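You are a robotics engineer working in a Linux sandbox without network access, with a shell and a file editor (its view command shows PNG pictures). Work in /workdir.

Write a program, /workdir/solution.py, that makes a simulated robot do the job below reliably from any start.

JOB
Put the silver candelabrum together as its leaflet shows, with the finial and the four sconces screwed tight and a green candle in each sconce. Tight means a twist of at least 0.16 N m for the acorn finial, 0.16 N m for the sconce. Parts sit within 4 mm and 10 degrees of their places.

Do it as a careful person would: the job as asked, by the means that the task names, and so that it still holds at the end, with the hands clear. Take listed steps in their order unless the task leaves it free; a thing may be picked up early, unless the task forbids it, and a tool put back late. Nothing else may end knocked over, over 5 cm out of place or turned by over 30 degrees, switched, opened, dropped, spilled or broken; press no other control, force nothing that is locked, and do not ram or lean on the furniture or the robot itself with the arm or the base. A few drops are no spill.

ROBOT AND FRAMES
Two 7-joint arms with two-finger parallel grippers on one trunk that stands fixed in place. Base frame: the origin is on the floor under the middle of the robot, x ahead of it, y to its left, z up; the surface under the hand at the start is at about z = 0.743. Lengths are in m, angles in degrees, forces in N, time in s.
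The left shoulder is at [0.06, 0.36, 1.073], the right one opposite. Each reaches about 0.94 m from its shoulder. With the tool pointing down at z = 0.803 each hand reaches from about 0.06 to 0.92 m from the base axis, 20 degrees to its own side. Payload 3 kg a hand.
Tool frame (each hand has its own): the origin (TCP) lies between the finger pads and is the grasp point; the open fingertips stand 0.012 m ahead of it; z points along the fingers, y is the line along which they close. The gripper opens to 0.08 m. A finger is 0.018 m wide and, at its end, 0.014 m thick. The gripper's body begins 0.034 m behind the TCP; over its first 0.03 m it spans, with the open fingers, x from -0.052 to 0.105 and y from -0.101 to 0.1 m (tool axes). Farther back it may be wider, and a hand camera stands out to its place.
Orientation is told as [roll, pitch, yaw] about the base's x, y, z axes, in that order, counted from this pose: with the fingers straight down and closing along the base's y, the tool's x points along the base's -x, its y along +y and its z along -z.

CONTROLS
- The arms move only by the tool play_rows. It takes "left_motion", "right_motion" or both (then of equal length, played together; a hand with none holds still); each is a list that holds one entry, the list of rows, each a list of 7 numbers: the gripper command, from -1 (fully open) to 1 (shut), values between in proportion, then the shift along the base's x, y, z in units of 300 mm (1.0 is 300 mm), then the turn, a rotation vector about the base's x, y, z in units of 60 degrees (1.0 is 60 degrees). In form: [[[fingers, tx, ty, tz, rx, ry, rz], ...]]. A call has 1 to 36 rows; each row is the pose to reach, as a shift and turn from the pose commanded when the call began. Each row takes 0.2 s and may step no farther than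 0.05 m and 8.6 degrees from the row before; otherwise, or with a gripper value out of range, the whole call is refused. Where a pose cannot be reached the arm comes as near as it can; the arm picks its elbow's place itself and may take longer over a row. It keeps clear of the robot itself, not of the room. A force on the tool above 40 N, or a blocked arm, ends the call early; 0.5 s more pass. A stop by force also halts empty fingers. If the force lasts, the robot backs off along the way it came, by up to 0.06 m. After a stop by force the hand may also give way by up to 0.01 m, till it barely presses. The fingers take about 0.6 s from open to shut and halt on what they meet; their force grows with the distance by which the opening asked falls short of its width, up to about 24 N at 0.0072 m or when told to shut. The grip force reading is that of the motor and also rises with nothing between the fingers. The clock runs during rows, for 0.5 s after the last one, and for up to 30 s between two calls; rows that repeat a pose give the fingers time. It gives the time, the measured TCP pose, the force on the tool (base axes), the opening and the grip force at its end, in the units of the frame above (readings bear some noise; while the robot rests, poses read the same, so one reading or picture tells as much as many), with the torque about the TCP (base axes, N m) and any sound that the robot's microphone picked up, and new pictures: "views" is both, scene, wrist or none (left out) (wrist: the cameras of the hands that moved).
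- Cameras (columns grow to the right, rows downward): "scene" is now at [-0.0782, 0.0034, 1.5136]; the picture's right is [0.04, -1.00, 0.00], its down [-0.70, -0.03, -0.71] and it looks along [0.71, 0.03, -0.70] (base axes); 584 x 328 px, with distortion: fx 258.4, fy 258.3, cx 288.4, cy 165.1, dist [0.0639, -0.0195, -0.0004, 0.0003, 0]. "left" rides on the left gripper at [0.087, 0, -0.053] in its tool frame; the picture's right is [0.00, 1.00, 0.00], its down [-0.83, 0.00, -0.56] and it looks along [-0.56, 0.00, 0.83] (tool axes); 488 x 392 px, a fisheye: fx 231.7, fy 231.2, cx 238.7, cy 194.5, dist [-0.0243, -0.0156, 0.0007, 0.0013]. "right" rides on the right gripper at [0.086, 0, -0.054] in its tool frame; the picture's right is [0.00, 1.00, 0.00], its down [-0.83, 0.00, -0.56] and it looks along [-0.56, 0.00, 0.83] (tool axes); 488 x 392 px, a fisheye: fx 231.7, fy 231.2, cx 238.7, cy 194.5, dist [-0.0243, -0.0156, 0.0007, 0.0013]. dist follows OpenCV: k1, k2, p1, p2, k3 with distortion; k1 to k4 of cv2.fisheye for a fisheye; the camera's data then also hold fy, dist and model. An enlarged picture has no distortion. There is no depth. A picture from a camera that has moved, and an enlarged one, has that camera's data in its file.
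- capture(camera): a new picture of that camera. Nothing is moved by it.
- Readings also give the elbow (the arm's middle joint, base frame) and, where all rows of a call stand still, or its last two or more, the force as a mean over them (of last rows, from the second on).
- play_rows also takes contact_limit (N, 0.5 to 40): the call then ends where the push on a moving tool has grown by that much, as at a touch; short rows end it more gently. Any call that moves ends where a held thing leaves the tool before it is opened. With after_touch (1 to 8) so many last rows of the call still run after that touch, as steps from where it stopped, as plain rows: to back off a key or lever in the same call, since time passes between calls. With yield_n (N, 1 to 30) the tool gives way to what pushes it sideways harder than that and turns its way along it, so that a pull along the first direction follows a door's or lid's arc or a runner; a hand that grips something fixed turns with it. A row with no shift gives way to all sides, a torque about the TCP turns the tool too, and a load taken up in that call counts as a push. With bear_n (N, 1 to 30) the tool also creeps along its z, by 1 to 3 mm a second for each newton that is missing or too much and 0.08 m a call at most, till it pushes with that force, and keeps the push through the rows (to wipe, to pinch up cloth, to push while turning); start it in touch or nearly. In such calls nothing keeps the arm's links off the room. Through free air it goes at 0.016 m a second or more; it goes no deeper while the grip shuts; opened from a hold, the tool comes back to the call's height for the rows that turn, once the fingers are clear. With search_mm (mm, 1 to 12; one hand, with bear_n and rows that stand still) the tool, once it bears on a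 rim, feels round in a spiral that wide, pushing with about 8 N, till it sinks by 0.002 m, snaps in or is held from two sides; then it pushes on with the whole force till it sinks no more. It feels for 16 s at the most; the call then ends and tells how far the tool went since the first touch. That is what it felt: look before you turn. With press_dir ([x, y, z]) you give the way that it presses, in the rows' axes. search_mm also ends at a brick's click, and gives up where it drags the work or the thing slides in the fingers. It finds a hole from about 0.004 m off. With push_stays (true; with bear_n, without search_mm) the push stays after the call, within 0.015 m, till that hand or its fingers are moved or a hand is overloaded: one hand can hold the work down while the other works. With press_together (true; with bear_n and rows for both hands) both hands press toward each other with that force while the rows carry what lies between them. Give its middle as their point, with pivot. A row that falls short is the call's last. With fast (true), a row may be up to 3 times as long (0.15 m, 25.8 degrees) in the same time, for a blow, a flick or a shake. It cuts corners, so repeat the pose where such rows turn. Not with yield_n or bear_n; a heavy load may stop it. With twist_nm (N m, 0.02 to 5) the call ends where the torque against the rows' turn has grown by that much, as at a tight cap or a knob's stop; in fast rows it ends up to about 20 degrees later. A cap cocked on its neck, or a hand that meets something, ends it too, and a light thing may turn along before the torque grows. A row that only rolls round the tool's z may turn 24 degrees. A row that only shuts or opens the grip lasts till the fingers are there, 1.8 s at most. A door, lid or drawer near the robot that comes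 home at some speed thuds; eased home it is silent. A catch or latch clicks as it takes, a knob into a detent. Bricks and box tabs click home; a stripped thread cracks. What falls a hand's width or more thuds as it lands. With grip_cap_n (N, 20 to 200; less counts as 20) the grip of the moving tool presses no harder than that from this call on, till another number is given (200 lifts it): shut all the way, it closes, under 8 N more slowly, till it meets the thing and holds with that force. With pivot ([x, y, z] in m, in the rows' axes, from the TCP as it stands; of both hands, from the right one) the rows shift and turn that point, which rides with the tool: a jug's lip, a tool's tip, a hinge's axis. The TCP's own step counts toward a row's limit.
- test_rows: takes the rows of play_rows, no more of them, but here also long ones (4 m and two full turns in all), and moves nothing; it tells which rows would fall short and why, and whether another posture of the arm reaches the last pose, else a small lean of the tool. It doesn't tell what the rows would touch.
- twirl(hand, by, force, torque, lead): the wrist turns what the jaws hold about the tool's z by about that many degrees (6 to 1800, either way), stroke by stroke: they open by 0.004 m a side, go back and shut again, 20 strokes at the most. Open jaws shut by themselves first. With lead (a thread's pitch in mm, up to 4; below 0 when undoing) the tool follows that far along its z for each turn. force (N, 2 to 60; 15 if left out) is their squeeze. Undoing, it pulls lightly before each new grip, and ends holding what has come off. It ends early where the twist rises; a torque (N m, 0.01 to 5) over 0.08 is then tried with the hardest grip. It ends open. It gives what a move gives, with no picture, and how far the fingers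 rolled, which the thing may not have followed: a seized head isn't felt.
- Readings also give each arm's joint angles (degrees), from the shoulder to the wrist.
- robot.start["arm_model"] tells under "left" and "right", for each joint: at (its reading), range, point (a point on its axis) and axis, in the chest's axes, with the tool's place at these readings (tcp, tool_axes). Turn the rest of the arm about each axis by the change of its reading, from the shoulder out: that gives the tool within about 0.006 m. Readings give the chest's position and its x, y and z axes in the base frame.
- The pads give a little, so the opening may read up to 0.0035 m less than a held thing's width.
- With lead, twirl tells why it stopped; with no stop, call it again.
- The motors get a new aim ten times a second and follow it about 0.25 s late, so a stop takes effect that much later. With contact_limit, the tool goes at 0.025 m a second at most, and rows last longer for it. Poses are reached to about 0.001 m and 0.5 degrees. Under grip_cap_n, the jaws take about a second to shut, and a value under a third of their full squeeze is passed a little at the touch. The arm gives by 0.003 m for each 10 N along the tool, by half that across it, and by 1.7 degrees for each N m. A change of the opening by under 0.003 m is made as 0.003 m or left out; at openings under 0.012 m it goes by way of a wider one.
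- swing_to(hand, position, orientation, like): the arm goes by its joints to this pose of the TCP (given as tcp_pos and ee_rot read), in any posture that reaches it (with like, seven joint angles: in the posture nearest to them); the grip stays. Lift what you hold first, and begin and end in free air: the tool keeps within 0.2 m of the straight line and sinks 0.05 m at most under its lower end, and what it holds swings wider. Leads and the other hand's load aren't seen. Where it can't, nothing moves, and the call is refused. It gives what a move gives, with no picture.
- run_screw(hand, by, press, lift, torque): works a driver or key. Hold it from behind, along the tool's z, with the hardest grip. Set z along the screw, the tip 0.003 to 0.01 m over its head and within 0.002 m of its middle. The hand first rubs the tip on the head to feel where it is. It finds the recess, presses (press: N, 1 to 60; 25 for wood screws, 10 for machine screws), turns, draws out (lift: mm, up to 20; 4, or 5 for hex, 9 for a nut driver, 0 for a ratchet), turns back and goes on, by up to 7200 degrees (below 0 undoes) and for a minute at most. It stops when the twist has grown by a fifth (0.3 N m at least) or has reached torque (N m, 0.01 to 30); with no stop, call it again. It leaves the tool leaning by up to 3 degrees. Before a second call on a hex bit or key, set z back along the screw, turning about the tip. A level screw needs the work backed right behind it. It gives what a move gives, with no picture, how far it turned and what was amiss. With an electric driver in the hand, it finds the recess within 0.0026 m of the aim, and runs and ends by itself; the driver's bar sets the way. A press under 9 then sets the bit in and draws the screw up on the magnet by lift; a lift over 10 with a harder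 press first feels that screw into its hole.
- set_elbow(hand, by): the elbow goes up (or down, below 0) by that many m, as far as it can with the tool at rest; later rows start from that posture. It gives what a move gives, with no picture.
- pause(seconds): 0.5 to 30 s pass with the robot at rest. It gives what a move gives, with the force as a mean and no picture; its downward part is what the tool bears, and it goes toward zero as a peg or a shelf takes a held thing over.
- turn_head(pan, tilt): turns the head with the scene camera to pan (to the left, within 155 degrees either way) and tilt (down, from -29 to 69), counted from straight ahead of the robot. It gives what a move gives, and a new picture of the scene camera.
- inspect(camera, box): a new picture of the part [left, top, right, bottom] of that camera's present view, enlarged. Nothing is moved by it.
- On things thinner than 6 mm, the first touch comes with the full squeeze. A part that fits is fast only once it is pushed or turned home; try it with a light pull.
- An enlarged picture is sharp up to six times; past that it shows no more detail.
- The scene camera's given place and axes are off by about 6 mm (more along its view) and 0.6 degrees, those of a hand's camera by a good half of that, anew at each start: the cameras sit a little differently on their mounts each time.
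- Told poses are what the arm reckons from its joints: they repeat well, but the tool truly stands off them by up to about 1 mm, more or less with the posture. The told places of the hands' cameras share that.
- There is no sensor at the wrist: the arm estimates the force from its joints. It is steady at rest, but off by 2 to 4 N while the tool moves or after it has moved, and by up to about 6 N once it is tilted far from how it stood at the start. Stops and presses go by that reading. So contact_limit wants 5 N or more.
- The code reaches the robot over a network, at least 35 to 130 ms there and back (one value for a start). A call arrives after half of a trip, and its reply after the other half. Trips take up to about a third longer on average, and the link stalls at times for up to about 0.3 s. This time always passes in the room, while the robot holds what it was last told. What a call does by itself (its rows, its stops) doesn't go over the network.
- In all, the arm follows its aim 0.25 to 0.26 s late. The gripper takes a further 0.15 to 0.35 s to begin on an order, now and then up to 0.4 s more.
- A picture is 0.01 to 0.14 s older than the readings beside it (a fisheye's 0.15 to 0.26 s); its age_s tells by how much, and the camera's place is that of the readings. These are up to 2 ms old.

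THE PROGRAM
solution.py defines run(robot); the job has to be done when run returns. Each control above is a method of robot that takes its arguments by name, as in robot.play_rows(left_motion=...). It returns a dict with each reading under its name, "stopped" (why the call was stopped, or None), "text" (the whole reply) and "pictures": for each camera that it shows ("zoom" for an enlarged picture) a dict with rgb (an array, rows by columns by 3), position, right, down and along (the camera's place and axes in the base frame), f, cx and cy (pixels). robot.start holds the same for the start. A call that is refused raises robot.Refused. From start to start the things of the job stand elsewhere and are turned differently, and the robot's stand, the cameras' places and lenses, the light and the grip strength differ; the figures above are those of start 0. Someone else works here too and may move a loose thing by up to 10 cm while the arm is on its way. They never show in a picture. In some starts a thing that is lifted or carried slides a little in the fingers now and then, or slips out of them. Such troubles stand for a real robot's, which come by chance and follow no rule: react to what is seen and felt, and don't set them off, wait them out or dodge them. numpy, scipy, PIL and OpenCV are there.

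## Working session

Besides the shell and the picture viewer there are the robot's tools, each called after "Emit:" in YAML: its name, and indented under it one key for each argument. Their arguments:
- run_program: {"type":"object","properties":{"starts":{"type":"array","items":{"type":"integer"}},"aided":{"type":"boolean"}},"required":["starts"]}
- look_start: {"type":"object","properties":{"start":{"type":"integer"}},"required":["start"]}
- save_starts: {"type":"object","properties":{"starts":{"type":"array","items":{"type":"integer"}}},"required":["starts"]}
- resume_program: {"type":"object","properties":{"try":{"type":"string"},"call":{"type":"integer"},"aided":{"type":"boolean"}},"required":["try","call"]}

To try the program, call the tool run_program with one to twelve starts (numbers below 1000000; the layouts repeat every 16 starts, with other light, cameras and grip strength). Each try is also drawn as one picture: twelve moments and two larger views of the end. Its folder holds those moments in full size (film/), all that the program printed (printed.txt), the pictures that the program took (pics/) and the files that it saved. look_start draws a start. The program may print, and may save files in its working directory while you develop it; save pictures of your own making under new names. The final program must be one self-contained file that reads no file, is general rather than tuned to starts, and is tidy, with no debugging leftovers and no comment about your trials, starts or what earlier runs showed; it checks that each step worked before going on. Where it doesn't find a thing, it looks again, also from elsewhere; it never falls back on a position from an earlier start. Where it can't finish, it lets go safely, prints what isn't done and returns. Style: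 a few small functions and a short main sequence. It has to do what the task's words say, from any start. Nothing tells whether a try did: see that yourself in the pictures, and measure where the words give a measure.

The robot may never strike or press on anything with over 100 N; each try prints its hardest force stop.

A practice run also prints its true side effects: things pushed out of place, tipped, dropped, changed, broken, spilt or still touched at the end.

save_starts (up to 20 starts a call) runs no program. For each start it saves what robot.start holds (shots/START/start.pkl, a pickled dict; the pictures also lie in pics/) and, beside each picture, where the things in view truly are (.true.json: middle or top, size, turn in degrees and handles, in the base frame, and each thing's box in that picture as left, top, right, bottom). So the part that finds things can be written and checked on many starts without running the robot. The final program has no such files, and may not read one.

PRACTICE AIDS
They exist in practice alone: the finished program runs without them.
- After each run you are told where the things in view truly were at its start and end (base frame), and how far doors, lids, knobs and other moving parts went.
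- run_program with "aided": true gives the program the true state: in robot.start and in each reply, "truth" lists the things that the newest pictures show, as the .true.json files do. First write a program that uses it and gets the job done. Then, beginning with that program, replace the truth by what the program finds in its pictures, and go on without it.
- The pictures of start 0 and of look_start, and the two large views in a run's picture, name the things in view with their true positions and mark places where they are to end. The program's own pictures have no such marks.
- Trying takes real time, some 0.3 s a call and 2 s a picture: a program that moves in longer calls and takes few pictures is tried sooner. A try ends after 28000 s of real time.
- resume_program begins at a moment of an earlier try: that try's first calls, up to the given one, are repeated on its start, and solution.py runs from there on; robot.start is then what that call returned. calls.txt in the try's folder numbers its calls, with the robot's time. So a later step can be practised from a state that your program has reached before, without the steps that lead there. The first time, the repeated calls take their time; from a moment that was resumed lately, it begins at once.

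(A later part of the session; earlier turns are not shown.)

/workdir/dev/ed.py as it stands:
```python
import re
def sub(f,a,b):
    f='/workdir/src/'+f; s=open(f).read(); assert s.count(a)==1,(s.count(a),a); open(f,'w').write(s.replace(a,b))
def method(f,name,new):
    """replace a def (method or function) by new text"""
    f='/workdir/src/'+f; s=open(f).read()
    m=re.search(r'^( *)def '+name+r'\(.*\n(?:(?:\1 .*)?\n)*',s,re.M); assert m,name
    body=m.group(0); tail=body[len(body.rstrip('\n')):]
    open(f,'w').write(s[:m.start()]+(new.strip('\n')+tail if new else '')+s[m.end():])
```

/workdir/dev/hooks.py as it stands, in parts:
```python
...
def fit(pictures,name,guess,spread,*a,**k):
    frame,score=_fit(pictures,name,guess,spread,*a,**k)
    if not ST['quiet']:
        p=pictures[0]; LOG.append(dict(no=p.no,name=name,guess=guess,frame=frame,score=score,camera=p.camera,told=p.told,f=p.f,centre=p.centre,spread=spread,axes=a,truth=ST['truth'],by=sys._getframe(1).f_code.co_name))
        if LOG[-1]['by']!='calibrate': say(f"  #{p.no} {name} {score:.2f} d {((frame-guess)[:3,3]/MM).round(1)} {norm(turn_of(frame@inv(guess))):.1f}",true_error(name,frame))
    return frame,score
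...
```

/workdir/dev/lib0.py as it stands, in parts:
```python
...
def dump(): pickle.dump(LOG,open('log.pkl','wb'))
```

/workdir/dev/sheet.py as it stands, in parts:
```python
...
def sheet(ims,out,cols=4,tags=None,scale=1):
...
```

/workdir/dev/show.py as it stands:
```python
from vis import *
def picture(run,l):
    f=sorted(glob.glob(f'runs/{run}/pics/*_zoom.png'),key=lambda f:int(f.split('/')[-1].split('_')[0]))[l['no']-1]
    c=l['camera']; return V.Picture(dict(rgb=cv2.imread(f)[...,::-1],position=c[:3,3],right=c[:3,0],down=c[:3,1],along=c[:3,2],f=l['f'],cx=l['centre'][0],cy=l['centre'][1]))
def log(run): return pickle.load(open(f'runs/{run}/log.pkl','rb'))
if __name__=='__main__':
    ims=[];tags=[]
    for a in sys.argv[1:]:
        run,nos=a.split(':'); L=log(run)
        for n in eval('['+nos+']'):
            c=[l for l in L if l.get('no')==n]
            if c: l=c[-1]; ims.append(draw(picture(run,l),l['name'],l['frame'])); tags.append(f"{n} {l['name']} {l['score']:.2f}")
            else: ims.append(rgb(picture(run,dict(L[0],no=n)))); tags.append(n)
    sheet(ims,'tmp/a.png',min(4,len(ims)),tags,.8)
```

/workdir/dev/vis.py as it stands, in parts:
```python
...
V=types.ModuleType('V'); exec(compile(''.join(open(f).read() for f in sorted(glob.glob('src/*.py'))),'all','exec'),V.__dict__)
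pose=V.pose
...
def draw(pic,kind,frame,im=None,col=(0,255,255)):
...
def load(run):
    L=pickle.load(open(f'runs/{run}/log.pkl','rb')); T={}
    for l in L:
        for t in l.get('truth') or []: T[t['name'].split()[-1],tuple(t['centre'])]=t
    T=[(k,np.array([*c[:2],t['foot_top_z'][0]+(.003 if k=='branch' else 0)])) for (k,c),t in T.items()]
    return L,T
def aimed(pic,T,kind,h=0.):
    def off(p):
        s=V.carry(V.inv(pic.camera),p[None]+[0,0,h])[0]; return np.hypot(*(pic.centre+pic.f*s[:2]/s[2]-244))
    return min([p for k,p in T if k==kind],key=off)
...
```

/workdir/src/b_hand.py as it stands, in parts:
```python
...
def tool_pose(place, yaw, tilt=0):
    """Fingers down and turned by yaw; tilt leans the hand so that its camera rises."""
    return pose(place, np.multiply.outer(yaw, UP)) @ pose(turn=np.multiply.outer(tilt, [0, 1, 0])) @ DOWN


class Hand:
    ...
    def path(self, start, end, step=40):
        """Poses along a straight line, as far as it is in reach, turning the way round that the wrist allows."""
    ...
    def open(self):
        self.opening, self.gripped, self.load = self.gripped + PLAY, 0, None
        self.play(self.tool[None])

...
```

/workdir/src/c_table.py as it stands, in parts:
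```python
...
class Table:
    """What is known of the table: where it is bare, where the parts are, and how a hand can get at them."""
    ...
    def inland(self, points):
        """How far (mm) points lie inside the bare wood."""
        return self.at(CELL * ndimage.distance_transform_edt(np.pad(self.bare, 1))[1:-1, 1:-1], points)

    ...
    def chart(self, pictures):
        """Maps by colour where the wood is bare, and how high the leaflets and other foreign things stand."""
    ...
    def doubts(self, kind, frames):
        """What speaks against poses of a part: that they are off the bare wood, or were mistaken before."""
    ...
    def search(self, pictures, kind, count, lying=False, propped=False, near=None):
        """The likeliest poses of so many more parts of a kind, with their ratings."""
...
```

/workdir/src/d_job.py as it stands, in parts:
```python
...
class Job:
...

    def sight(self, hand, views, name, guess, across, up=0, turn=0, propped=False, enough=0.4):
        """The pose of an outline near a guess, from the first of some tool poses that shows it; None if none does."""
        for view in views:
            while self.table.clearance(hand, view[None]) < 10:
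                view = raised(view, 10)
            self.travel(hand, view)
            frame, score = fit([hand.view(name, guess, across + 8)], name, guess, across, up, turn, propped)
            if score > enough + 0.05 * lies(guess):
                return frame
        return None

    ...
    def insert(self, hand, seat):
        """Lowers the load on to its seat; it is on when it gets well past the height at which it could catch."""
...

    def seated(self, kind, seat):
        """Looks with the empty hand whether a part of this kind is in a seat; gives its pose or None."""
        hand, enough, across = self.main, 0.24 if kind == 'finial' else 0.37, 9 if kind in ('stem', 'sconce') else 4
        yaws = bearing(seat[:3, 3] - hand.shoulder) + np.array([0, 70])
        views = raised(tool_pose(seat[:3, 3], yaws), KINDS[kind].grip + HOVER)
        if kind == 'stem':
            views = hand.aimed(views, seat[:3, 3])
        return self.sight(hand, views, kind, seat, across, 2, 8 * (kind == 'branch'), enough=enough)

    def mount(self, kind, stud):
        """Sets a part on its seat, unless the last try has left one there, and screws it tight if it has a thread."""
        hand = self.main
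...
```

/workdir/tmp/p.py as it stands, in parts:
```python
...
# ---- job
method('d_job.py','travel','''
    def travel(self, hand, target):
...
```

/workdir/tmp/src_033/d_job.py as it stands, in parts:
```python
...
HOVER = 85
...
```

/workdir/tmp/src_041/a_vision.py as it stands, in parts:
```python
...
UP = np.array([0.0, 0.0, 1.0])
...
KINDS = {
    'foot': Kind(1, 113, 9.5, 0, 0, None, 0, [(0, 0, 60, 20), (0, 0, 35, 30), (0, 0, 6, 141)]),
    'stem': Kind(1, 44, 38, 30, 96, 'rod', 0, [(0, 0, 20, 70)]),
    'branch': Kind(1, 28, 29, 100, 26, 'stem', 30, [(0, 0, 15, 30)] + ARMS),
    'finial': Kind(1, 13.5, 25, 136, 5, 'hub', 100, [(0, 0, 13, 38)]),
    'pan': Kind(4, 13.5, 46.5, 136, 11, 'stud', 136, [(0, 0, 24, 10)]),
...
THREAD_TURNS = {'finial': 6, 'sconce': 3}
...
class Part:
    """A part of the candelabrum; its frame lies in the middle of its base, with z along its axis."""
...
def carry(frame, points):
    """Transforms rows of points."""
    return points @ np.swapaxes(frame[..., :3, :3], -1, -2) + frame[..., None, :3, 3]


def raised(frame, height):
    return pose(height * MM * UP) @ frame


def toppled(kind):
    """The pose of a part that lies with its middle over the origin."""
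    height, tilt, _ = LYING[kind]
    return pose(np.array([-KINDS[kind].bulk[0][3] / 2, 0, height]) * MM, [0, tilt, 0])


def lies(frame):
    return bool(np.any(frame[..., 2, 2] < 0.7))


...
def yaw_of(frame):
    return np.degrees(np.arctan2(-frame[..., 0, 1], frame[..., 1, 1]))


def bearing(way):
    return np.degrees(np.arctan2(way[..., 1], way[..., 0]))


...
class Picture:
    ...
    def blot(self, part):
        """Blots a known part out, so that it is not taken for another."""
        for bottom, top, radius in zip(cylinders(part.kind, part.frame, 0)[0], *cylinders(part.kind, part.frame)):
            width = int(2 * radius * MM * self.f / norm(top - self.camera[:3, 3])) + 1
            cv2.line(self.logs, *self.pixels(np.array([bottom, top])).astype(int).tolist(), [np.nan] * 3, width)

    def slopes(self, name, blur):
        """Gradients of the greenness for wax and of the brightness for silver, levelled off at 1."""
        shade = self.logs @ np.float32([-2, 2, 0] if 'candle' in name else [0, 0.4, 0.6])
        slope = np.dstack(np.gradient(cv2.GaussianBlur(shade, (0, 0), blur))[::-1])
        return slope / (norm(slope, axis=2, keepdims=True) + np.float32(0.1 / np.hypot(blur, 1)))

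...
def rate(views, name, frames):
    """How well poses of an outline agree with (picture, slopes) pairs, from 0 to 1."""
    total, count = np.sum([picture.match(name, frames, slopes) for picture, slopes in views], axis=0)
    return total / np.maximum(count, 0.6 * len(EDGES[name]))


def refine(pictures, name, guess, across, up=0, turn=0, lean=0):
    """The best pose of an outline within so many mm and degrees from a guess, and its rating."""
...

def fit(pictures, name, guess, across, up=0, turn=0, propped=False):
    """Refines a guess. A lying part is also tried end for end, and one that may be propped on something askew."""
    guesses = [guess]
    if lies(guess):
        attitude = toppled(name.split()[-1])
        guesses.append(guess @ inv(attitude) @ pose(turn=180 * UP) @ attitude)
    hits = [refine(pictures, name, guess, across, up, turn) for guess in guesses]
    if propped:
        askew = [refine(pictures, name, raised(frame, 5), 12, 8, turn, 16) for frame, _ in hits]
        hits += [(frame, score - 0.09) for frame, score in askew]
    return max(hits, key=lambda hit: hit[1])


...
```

```bash
cd /workdir; cat > dev/ly.py <<'E'
from show import *
import re,collections
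from numpy.linalg import norm,inv
STEPS=[(k,(0,0)) for k in ('stem','branch','finial')]+[(k,tuple(s)) for k in ('pan','sconce','candle') for s in V.STUDS]
KN={k[:2]:k for k in V.KINDS}
def cases():
    out=[]
    for f in sorted(glob.glob('runs/0[34]*/trace.txt')):
        run=f[5:-10]
        if int(run[:3])<34 or run in('035_start213','035_start223','035_start214'): continue
        L=log(run); idx=[i for i,l in enumerate(L) if l['name']=='chart']; S=[]
        for l in open(f):
            if 'SURVEY' in l: S.append(dict(loose=[(bool(a),KN[b],np.array(c.split(),float)) for a,b,c in re.findall(r' (L?)(\w\w)\[([^\]]*)\]',l)],odd=[]))
            m=re.search(r'ODD (\w+) \[(.*), (.*)\] z (\S+) tilt (\d+) (\w+)',l)
            if m and 75<int(m[5])<105 and 5<int(m[4])<20 and m[1] in V.LYING: S[-1]['odd'].append((m[1],np.array([m[2],m[3]],float),m[6]))
        if len(S)!=len(idx): continue
        seen=collections.Counter()
        for n,(i,s) in enumerate(zip(idx,S)):
            if len(s['odd'])!=1: continue
            k,p,res=s['odd'][0]; key=(k,*p.round(2)); seen[key]+=1
            if seen[key]>(1 if k=='candle' else 2): continue
            nxt=[l for l in L[i:] if l.get('by')=='sight'][:1]
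            foot=[l['frame'] for l in L[:i] if l['name'] in('foot','rod','hub') and l['score']>.4]
            if not nxt or not foot or nxt[0]['spread'] not in(4,9): continue
            g,name=nxt[0]['guess'],nxt[0]['name']
            c=[(norm((g@V.pose(-np.array([*st,0])*1e-3))[:2,3]-foot[-1][:2,3]),j) for j,(kk,st) in enumerate(STEPS) if kk==name]
            j=min(c)[1]; F=g@V.pose(-np.array([*STEPS[j][1],0])*1e-3); F[2,3]=L[i]['level']
            fitted=[('foot',F)]+[(kk,F@V.pose(np.array([*st,V.KINDS[kk].level-V.THREAD_TURNS.get(kk,0)])*1e-3)) for kk,st in STEPS[:j]]
            strip=lambda c:{k:c[k] for k in c if k not in('bare','heights')}
            out.append(dict(run=run,n=n,chart=strip(L[i]),first=strip(L[idx[0]]),fitted=fitted,loose=s['loose'],loose0=S[0]['loose'],kind=k,true=p,res=res))
    return out
def setup(c,which='chart'):
    ch=c[which]; P=[picture(c['run'],p) for p in ch['pics']]; T=V.Table(V.yaw_of(ch['axes']),ch.get('edge',520)); T.level=ch['level']; T.chart(P)
    if which=='chart': T.parts=[V.Part(k,f,True) for k,f in c['fitted']]
    for ly,k,p in c['loose' if which=='chart' else 'loose0']:
        if ly or which=='chart' and k==c['kind'] and (norm(p-c['true'])<.03 or V.KINDS[k].count==1): continue
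        f=V.pose([*p,T.level+.005*(k=='candle')])
        if k=='branch': f=V.fit(P,k,f,3,0,45)[0]
        T.parts.append(V.Part(k,f))
    return T,P
if __name__=='__main__':
    C=cases(); pickle.dump(C,open('tmp/ly.pkl','wb')); print(len(C),collections.Counter((c['kind'],c['res']) for c in C))
E
python3 dev/ly.py; cat > dev/ly2.py <<'E'
from ly import *
C=pickle.load(open('tmp/ly.pkl','rb')); R={}; cache={}
for n in range(int(sys.argv[1]),len(C),2):
    c=C[n]; k=c['kind']; name='lying '+k; T,P=setup(c)
    if c['run'] not in cache:
        T0,P0=setup(c,'first'); cache={c['run']:(T0,P0)}
        for p in T0.parts:
            for q in P0: q.blot(p)
    T0,P0=cache[c['run']]
    H=T.search(P,k,5,True); rows=[]
    v0=[(p,p.slopes(name,2.4)) for p in P0]; v1=[(p,p.slopes(name,2.4)) for p in P]
    mid=lambda f:V.carry(f,V.UP[None]*V.KINDS[k].bulk[0][3]/2e3)[0]
    if not any(norm(mid(f)[:2]-c['true'])<.014 for f,s in H):
        F=V.pose([*c['true'],T.level],np.outer(range(0,360,24),V.UP))@V.toppled(k); f=F[V.rate(v1,name,F).argmax()]
        f,s=V.fit(P,name,f,8,0,20); H.append((f,s-T.doubts(k,f[None])[0]))
    for f,s in H:
        rows.append(dict(f=f,s=s,err=norm(mid(f)[:2]-c['true'])*1e3,coarse=V.rate(v1,name,f[None])[0],bg=V.rate(v0,name,f[None])[0],inl=T.inland(mid(f)[None])[0],inl0=T0.inland(mid(f)[None])[0],raw=V.refine(P,name,f,.1)[1]))
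    R[n]=rows
pickle.dump(R,open(f'tmp/ly2_{sys.argv[1]}.pkl','wb'))
E
export OMP_NUM_THREADS=1 OPENBLAS_NUM_THREADS=1; time (python3 dev/ly2.py 0 & python3 dev/ly2.py 1; wait)
```

```text
46 Counter({('sconce', 'lying'): 15, ('candle', 'lying'): 11, ('sconce', 'missed'): 10, ('stem', 'lying'): 5, ('finial', 'lying'): 2, ('candle', 'missed'): 2, ('finial', 'missed'): 1})
real	4m13.852s
user	8m3.421s
sys	0m11.644s
```

```bash
cd /workdir; cat > dev/ly3.py <<'E'
from ly import *
C=pickle.load(open('tmp/ly.pkl','rb')); R={**pickle.load(open('tmp/ly2_0.pkl','rb')),**pickle.load(open('tmp/ly2_1.pkl','rb'))}
for n in sorted(R,key=lambda n:C[n]['kind']):
    c=C[n]; t=[r for r in R[n] if r['err']<14][:1]; f=[r for r in R[n] if r['err']>=35][:2]
    d=lambda r:f"{r['s']:.2f} c{r['coarse']:.2f} b{r['bg']:+.2f} i{r['inl']:.0f}/{r['inl0']:.0f}"
    print(n,c['run'][1:3]+c['run'][9:],c['n'],c['kind'][:2],c['res'][0],'T',*map(d,t),'| F',' ; '.join(map(d,f)))
E
python3 dev/ly3.py
```

```text
10 34118 21 ca l T 0.76 c0.81 b+0.03 i12/37 | F 0.56 c0.61 b+0.62 i15/13
12 343 8 ca l T 0.54 c0.76 b-0.06 i7/8 | F 0.51 c0.56 b+0.48 i11/9 ; 0.48 c0.52 b+0.44 i9/0
16 348 5 ca l T 0.76 c0.79 b-0.00 i59/181 | F 0.58 c0.73 b+0.67 i24/27 ; 0.51 c0.54 b+0.55 i3/7
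20 35208 14 ca l T 0.78 c0.82 b+0.05 i21/27 | F 0.40 c0.44 b+0.34 i23/23 ; 0.38 c0.38 b+0.42 i21/21
22 35209 12 ca l T 0.78 c0.78 b+0.01 i16/77 | F 0.69 c0.63 b+0.00 i48/124 ; 0.64 c0.59 b+0.00 i49/127
30 35210 17 ca m T 0.79 c0.81 b+0.00 i192/193 | F 0.51 c0.55 b+0.53 i18/0 ; 0.44 c0.45 b+0.63 i26/13
36 35212 4 ca l T 0.69 c0.72 b+0.04 i0/24 | F 0.55 c0.60 b+0.50 i15/15 ; 0.48 c0.54 b+0.47 i6/7
1 341 23 ca l T 0.80 c0.82 b+0.02 i15/35 | F 0.55 c0.58 b+0.51 i3/3 ; 0.54 c0.56 b+0.52 i7/11
11 343 5 ca l T 0.71 c0.76 b-0.01 i6/9 | F 0.54 c0.55 b+0.55 i3/0 ; 0.51 c0.67 b+0.66 i30/27
13 343 9 ca l T 0.76 c0.81 b-0.01 i13/76 | F 0.52 c0.57 b+0.49 i0/0 ; 0.51 c0.56 b+0.54 i8/0
15 345 12 ca l T 0.75 c0.78 b-0.00 i15/18 | F 0.59 c0.63 b+0.55 i12/12 ; 0.49 c0.55 b+0.48 i11/11
21 35209 5 ca m T 0.76 c0.39 b-0.02 i32/96 | F 0.63 c0.73 b+0.52 i0/3 ; 0.59 c0.61 b+0.51 i11/17
35 35211 29 ca l T 0.80 c0.82 b-0.02 i12/51 | F 0.46 c0.48 b+0.35 i7/7 ; 0.44 c0.50 b+0.35 i3/3
2 34108 2 fi m T 0.59 c0.42 b-0.00 i21/15 | F 0.33 c0.33 b+0.33 i8/8
3 34108 3 fi l T 0.52 c0.55 b-0.12 i9/3 | F 
37 35217 1 fi l T 0.63 c0.54 b-0.06 i105/104 | F 0.37 c0.37 b+0.00 i9/0 ; 0.31 c0.30 b+0.00 i8/0
4 34108 30 sc l T 0.52 c0.47 b-0.04 i45/22 | F 0.43 c0.40 b+0.39 i15/15
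6 34111 4 sc m T 0.44 c0.47 b-0.02 i27/21 | F 0.41 c0.36 b+0.34 i18/18 ; 0.39 c0.35 b+0.03 i15/13
8 34111 15 sc l T 0.45 c0.44 b-0.01 i55/56 | F 0.44 c0.40 b+0.23 i32/27 ; 0.42 c0.49 b+0.29 i47/18
18 349 4 sc m T 0.36 c0.39 b-0.16 i4/17 | F 0.39 c0.28 b+0.00 i16/0 ; 0.37 c0.37 b+0.36 i15/15
24 35210 2 sc l T 0.59 c0.63 b+0.00 i109/108 | F 0.39 c0.36 b+0.35 i15/15 ; 0.35 c0.31 b+0.50 i18/15
26 35210 5 sc l T 0.64 c0.65 b+0.00 i109/108 | F 0.42 c0.36 b+0.25 i19/17 ; 0.40 c0.37 b+0.34 i15/15
28 35210 8 sc m T 0.47 c0.49 b-0.03 i19/15 | F 0.47 c0.37 b+0.33 i19/18 ; 0.46 c0.34 b+0.28 i19/17
32 35211 26 sc l T 0.55 c0.55 b+0.05 i28/27 | F 0.45 c0.45 b+0.18 i41/17
34 35211 28 sc l T 0.53 c0.53 b+0.02 i66/66 | F 0.41 c0.28 b+0.22 i24/13
38 41223 1 sc l T 0.52 c0.48 b+0.07 i21/22 | F 0.46 c0.49 b+0.35 i48/15 ; 0.41 c0.39 b+0.24 i31/15
40 41326 4 sc m T 0.34 c0.42 b-0.01 i33/33 | F 0.42 c0.37 b+0.30 i15/15 ; 0.41 c0.38 b+0.24 i22/21
44 42390 1 sc m T 0.29 c0.32 b-0.05 i84/85 | F 0.46 c0.34 b+0.21 i11/0 ; 0.45 c0.36 b+0.28 i15/15
5 34111 3 sc m T 0.42 c0.40 b+0.12 i18/18 | F 0.42 c0.33 b+0.34 i18/18 ; 0.41 c0.33 b+0.32 i18/18
7 34111 14 sc m T 0.38 c0.38 b-0.01 i55/55 | F 0.44 c0.40 b+0.23 i28/25 ; 0.43 c0.41 b+0.11 i12/15
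17 349 2 sc l T 0.44 c0.49 b+0.03 i48/45 | F 0.36 c0.34 b+0.32 i16/17 ; 0.33 c0.36 b+0.32 i13/13
19 349 5 sc m T 0.34 c0.37 b-0.15 i6/20 | F 0.37 c0.36 b+0.36 i15/15 ; 0.35 c0.35 b+0.33 i16/17
23 35210 1 sc l T 0.57 c0.65 b+0.00 i108/108 | F 0.40 c0.61 b+0.47 i18/15 ; 0.39 c0.36 b+0.33 i15/15
25 35210 4 sc l T 0.61 c0.64 b+0.00 i108/108 | F 0.43 c0.58 b+0.22 i16/16 ; 0.40 c0.59 b+0.31 i12/12
27 35210 7 sc l T 0.42 c0.39 b+0.04 i30/24 | F 0.44 c0.49 b+0.49 i12/15 ; 0.44 c0.40 b+0.22 i18/8
29 35210 16 sc l T 0.65 c0.59 b-0.02 i72/162 | F 0.49 c0.37 b+0.29 i15/15 ; 0.49 c0.56 b+0.23 i16/15
31 35211 25 sc l T 0.54 c0.53 b+0.06 i28/27 | F 0.41 c0.35 b+0.22 i27/13
33 35211 27 sc l T 0.57 c0.56 b+0.03 i62/62 | F 0.36 c0.34 b+0.33 i15/15 ; 0.35 c0.32 b+0.31 i15/15
41 41326 5 sc m T 0.41 c0.41 b-0.00 i33/33 | F 0.48 c0.41 b+0.30 i15/15 ; 0.45 c0.38 b+0.21 i23/23
43 42326 1 sc l T 0.45 c0.46 b+0.02 i90/90 | F 0.44 c0.40 b+0.25 i23/23 ; 0.41 c0.05 b+0.12 i15/15
45 42390 2 sc m T 0.28 c0.34 b-0.03 i80/80 | F 0.48 c0.30 b+0.34 i15/15 ; 0.46 c0.34 b+0.20 i17/19
0 341 1 st l T 0.59 c0.63 b+0.01 i126/126 | F 0.30 c0.25 b+0.25 i7/0 ; 0.26 c0.42 b+0.39 i18/21
14 345 1 st l T 0.55 c0.60 b-0.00 i135/135 | F 0.31 c0.43 b+0.44 i11/9 ; 0.28 c0.47 b+0.43 i17/16
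42 41341 2 st l T 0.56 c0.61 b-0.02 i186/186 | F 0.37 c0.37 b+0.01 i22/0 ; 0.27 c0.39 b+0.38 i12/12
9 34118 2 st l T 0.58 c0.62 b+0.06 i120/119 | F 0.35 c0.38 b+0.37 i6/6 ; 0.34 c0.35 b+0.27 i6/4
39 41326 3 st l T 0.57 c0.59 b+0.08 i44/13 | F 0.36 c0.36 b+0.32 i6/4 ; 0.33 c0.35 b+0.32 i6/4
```

```bash
cd /workdir; cat > dev/fin.py <<'E'
from show import *
def data():
    D=[]
    for f in sorted(glob.glob('runs/0[34]*/log.pkl')):
        run=f[5:-8]
        if int(run[:3])<33: continue
        for l in log(run):
            if l.get('spread')!=4 or l.get('by')!='sight' or not l.get('truth') or l['name']!='finial': continue
            c=V.carry(l['guess'],V.UP[None]*.019)[0]
            T=[np.linalg.norm(t['centre']-c) for t in l['truth'] if t['name'].split()[-1]=='finial']
            D.append((run,l,min(T+[1])<.02))
    return D
if __name__=='__main__':
    D=data(); Y=[d for d in D if d[2]]; N=[d for d in D if not d[2]]; print(len(Y),len(N))
    S=Y[3:44:5]+[d for d in Y if '373' in d[0]][:3]+N[::40][:3]
    sheet([cv2.resize(draw(picture(r,l),'finial',l['frame']),(392,392)) for r,l,_ in S],'tmp/a.png',5,[f"{r[1:3]}_{r[9:]} {l['score']:.2f} {t}" for r,l,t in S],.9)
E
python3 dev/fin.py
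```

```text
62 104
```

View /workdir/tmp/a.png

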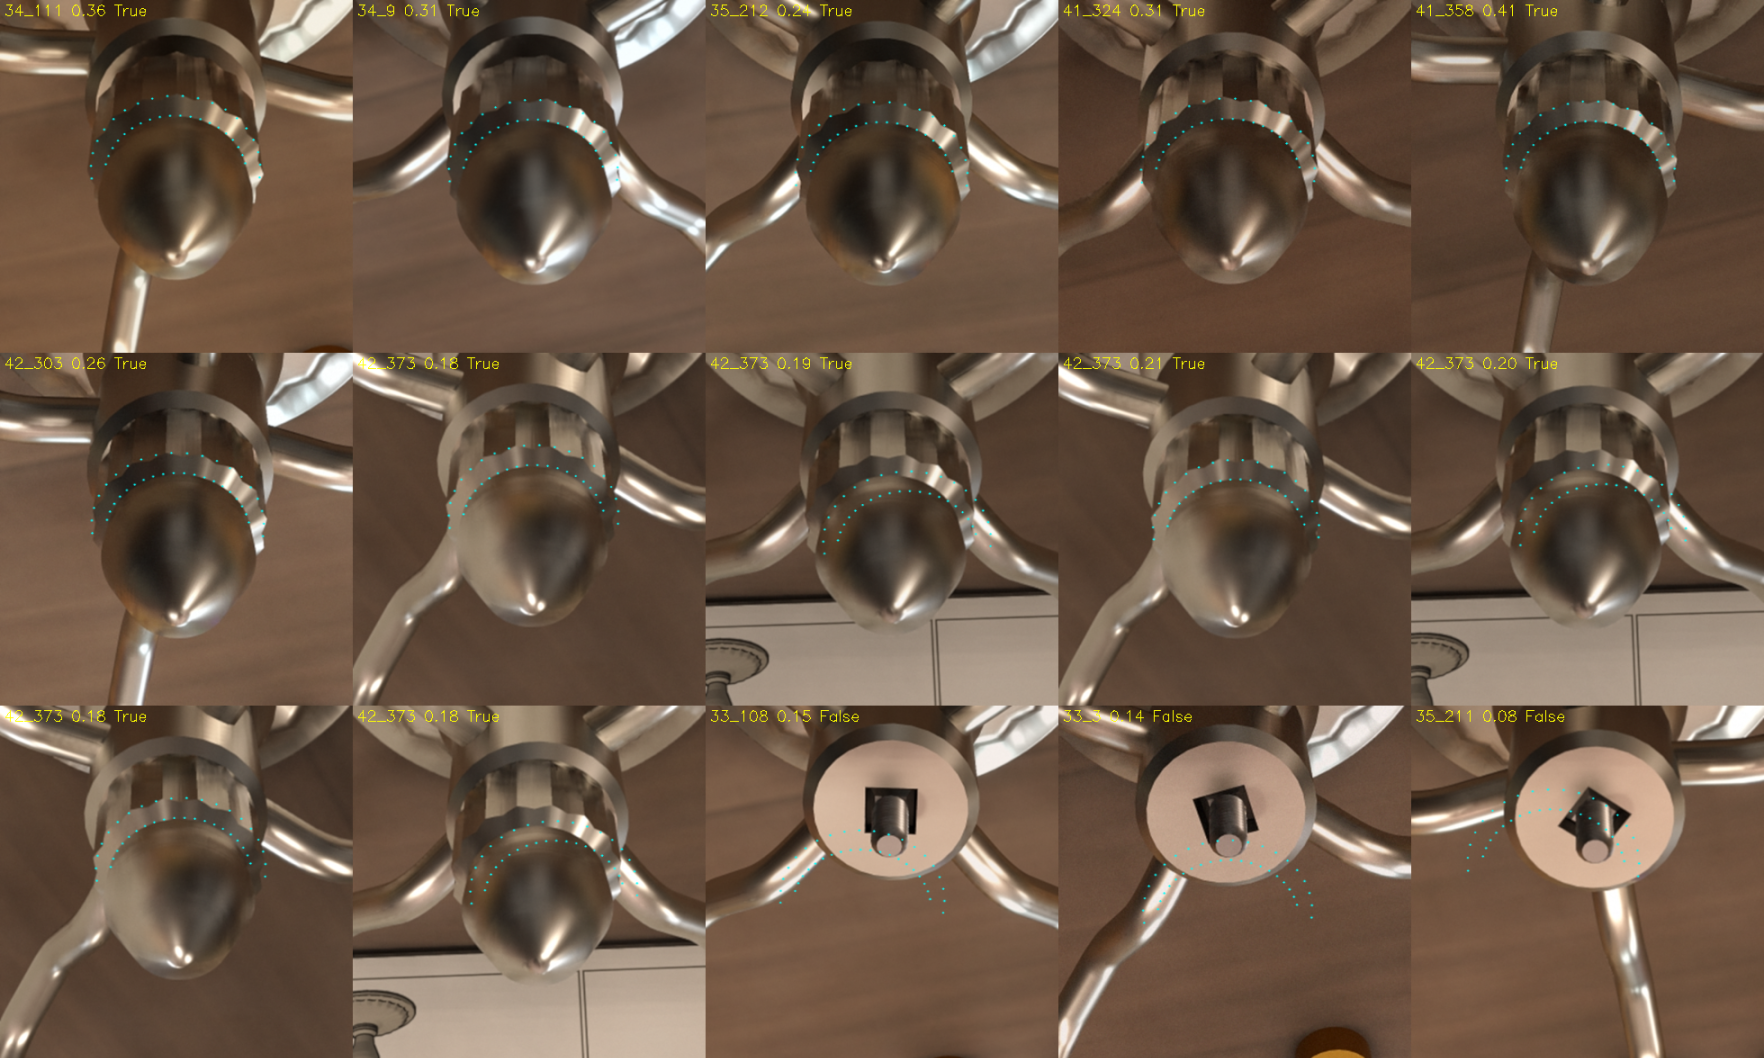

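```bash
cd /workdir; cat > dev/fin2.py <<'E'
from fin import *
D=data(); R={True:[],False:[]}
for r,l,t in D:
    lv=[c for c in log(r) if c['name']=='chart'][0]['level'] if r!=globals().get('r0') else lv; r0=r
    g=l['guess'].copy(); g[2,3]=lv+.1
    R[bool(t)].append(round(float(V.fit([picture(r,l)],'hub',g,9,2)[1]),2))
print(sorted(R[True])[-8:],sorted(R[False])[:12])
E
python3 dev/fin2.py; grep -h "finial 0\.[0-9]* d" runs/04*/trace.txt | awk '{print $5}' | sort | uniq -c | tr '\n' ' '; echo; grep -B8 -A12 "MISHAP" runs/042_start300/trace.txt | cut -c1-200; grep -E "finial|SURVEY" runs/042_start301/trace.txt | sed 's/SURVEY.*ca\[/SURVEY ../' | cut -c1-200
```

```text
[0.14, 0.14, 0.14, 0.14, 0.14, 0.15, 0.16, 0.16] [0.37, 0.65, 0.65, 0.65, 0.65, 0.65, 0.65, 0.65, 0.65, 0.65, 0.65, 0.65]
      2 0.04       2 0.09       1 0.10       1 0.12       1 0.15       1 0.17       6 0.18      10 0.19       4 0.20       2 0.21       3 0.22       2 0.23       2 0.24       2 0.26       2 0.27       1 0.28       2 0.29       1 0.30       3 0.31       2 0.32       2 0.35       1 0.39       1 0.41       1 0.56       2 0.58       2 0.61       2 0.62       2 0.63       3 0.64       4 0.65       4 0.66       4 0.67       2 0.68 
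[106 234s] PICK right branch [0.633 0.058 0.759] y29 t0
[116 255s]   #20 stem 0.74 d [ 0.  -0.6  0. ] 0.0 err [ 0.1 -0.6 -0.3] tilt 0
[119 257s]   #21 square 0.78 d [-0.5  1.   0. ] 0.4 
[123 268s] INSERT branch [-0.1  0.2  0.2] [0.2, -1.8, -0.8] w 28.9
[127 273s]   #22 branch 0.71 d [ 0.2 -0.4 -0.5] 0.1 err [-0.2  0.1 -0.8] tilt 0
[127 273s] SEATED branch True 0.71
[132 284s]   #23 finial 0.66 d [ 2.7 -1.4 -4. ] 0.0 err [ 2.4 -0.9 -4.3] tilt 0
[132 284s] PICK left finial [0.672 0.161 0.744] y3 t0
[137 294s] MISHAP the fingers missed the finial
[151 314s] SURVEY 0.7307 [0.731] 16 pa[ 0.589 -0.05 ] pa[ 0.712 -0.102] pa[ 0.829 -0.014] pa[ 0.897 -0.111] sc[ 0.699 -0.166] sc[ 0.566 -0.166] sc[ 0.633 -0.155] sc[ 0.825 -0.154] ca[ 0.846 -0.24 ] ca
[153 343s]   #28 finial 0.09 d [-2.4  4.  -2. ] 0.0 err [   1.2 -710.2  133.7] tilt 0
[155 346s]   #29 finial 0.15 d [1.9 3.7 2. ] 0.0 err [   5.5 -710.5  137.6] tilt 0
[155 346s] SEATED finial False 0.09 0.15
[159 356s]   #30 finial 0.58 d [ 1.2 -0.6  0. ] 0.0 err [ 0.8 -0.4 -0.3] tilt 0
[159 356s] PICK right finial [0.61  0.202 0.744] y7 t0
[169 378s]   #31 hub 0.79 d [ 0.2 -0.9  0. ] 0.0 err [-0.1 -0.1 -0.3] tilt 0
[173 386s] INSERT finial [0.1 0.5 0.1] [-0.8, -1.4, 3.1] w 24.5
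[232 495s] TIGHT finial 17 [ 0.   0.3 -0.1] 0.12/24.5 0.10/25.5 0.06/24.5 -0.03/25.4 0.06/24.4 0.05/25.4 -0.02/24.4 0.04/25.3 0.05/24.4 0.00/24.4 0.05/24.4 0.08/24.4 0.02/24.4 0.17/24.4 0.29/24.4 0.19
[235 498s]   #32 finial 0.28 d [0.  0.5 1. ] 0.0 err [-0.1 -0.5  0.7] tilt 0
[235 498s] SEATED finial True 0.28
[239 507s]   #33 pan 0.86 d [ 0.3 -0.4  0. ] 0.0 err [-0.8  0.1 -0.3] tilt 0
[30 40s] SURVEY .. 0.614 -0.275]
[30 40s] ODD finial [0.568, 0.212] z 19 tilt 0 missed #12
[144 301s] MISHAP no finial is found
[155 313s] SURVEY .. 0.614 -0.275] fi[0.567 0.211]
[157 342s]   #28 finial 0.10 d [4.  0.4 2. ] 0.0 err [  33.9 -783.3  138.3] tilt 0
[159 345s]   #29 finial 0.19 d [3.1 3.1 1.3] 0.0 err [  33.  -780.5  137.6] tilt 0
[159 345s] SEATED finial False 0.10 0.19
[163 356s]   #30 finial 0.64 d [0.4 0.6 0. ] 0.0 err [-0.6 -0.7  0.3] tilt 0
[163 356s] PICK right finial [0.567 0.211 0.755] y-18 t0
[177 386s] INSERT finial [-0.   0.9 -0.4] [-1.7, 2.2, -0.6] w 24.6
[227 486s] TIGHT finial 14 [ 0.1 -0.5 -0.3] 0.00/24.4 0.05/25.3 -0.02/24.4 -0.02/25.3 -0.07/24.2 0.05/25.2 0.02/24.2 0.03/25.1 -0.03/24.2 0.05/24.2 0.09/24.2 0.14/24.2 0.22/24.2 0.36/24.2
[230 489s]   #32 finial 0.27 d [ 1.3  0.  -2. ] 0.0 err [ 0.3 -0.4 -1.7] tilt 0
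[230 489s] SEATED finial True 0.27
```

```bash
cd /workdir; python3 - <<'E'
import sys; sys.path.insert(0,'dev')
from ed import *
method('d_job.py','seated','''    def seated(self, kind, seat):
        """Looks with the empty hand whether a part of this kind is in a seat; gives its pose or None."""
        hand, across = self.main, 9 if kind in ('stem', 'sconce') else 4
        yaws = bearing(seat[:3, 3] - hand.shoulder) + np.array([0, 70])
        views = raised(tool_pose(seat[:3, 3], yaws), KINDS[kind].grip + HOVER)
        if kind == 'finial':  # It hardly stands out from the silver behind it, but it hides the hub.
            return seat if self.sight(hand, views[:1], 'hub', raised(self.foot.frame, 100), 12) is None else None
        if kind == 'stem':
            views = hand.aimed(views, seat[:3, 3])
        return self.sight(hand, views, kind, seat, across, 2, 8 * (kind == 'branch'))
''')
sub('d_job.py',", propped=False, enough=0.4):",", propped=False):")
sub('d_job.py',"if score > enough + 0.05 * lies(guess):","if score > (0.42 if lies(guess) else 0.38):")
E
python3 - <<'E'
import sys; sys.path.insert(0,'/workdir/dev')
from show import *
import collections
from numpy.linalg import norm
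D=collections.defaultdict(list)
for f in sorted(glob.glob('runs/0[34]*/log.pkl')):
    run=f[5:-8]
    if int(run[:3])<34: continue
    for l in log(run):
        if l.get('by')!='sight' or not l.get('truth') or l['spread']<12 or l['name'] in('stud',): continue
        k={'rod':'foot','hub':'branch'}.get(l['name'],l['name'].split()[-1])
        c=V.carry(l['frame'],V.UP[None]*1e-3*{'foot':70.5,'stem':35,'branch':22,'finial':19,'pan':5,'sconce':19,'candle':50}[k])[0]
        T=[(norm((t['centre']-c)*[1,1,.4]),t['tilt']) for t in l['truth'] if t['name'].split()[-1]==k]
        d,t=min(T+[(1,0)])
        cls='there' if d<.008 and (t>45)==('lying' in l['name']) else 'wrongpose' if d<.03 else 'absent'
        D[l['name'],cls].append(round(float(l['score']),2))
for k in sorted(D): v=sorted(D[k]); print(k,len(v),v[:7] if k[1]=='there' else v[-7:])
E
```

```text
('branch', 'there') 66 [0.28, 0.39, 0.43, 0.46, 0.49, 0.5, 0.65]
('branch', 'wrongpose') 1 [0.26]
('candle', 'absent') 2 [0.04, 0.12]
('candle', 'there') 174 [0.46, 0.46, 0.52, 0.53, 0.57, 0.6, 0.6]
('candle', 'wrongpose') 33 [0.6, 0.61, 0.62, 0.63, 0.63, 0.69, 0.72]
('finial', 'absent') 4 [0.04, 0.04, 0.37, 0.4]
('finial', 'there') 58 [0.56, 0.57, 0.57, 0.58, 0.58, 0.58, 0.6]
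('finial', 'wrongpose') 1 [0.64]
('foot', 'absent') 8 [0.02, 0.03, 0.04, 0.04, 0.06, 0.08, 0.09]
('foot', 'there') 77 [0.45, 0.46, 0.47, 0.48, 0.49, 0.49, 0.49]
('foot', 'wrongpose') 5 [0.44, 0.46, 0.52, 0.56, 0.56]
('hub', 'there') 32 [0.46, 0.47, 0.52, 0.53, 0.53, 0.55, 0.56]
('lying candle', 'absent') 2 [0.26, 0.34]
('lying candle', 'there') 79 [0.78, 0.78, 0.78, 0.78, 0.78, 0.78, 0.79]
('lying finial', 'there') 6 [0.47, 0.57, 0.59, 0.6, 0.61, 0.65]
('lying finial', 'wrongpose') 4 [0.39, 0.4, 0.4, 0.41]
('lying sconce', 'absent') 12 [0.34, 0.37, 0.39, 0.4, 0.41, 0.42, 0.42]
('lying sconce', 'there') 31 [0.38, 0.4, 0.4, 0.42, 0.45, 0.45, 0.46]
('lying sconce', 'wrongpose') 2 [0.34, 0.4]
('lying stem', 'there') 19 [0.37, 0.44, 0.49, 0.49, 0.51, 0.53, 0.53]
('pan', 'there') 351 [0.18, 0.18, 0.18, 0.18, 0.19, 0.2, 0.2]
('pan', 'wrongpose') 1 [0.83]
('rod', 'there') 36 [0.31, 0.36, 0.42, 0.42, 0.45, 0.47, 0.55]
('sconce', 'there') 310 [0.08, 0.12, 0.18, 0.2, 0.23, 0.27, 0.28]
('sconce', 'wrongpose') 2 [0.08, 0.12]
('stem', 'absent') 2 [0.07, 0.1]
('stem', 'there') 97 [0.42, 0.43, 0.44, 0.44, 0.5, 0.5, 0.5]
```

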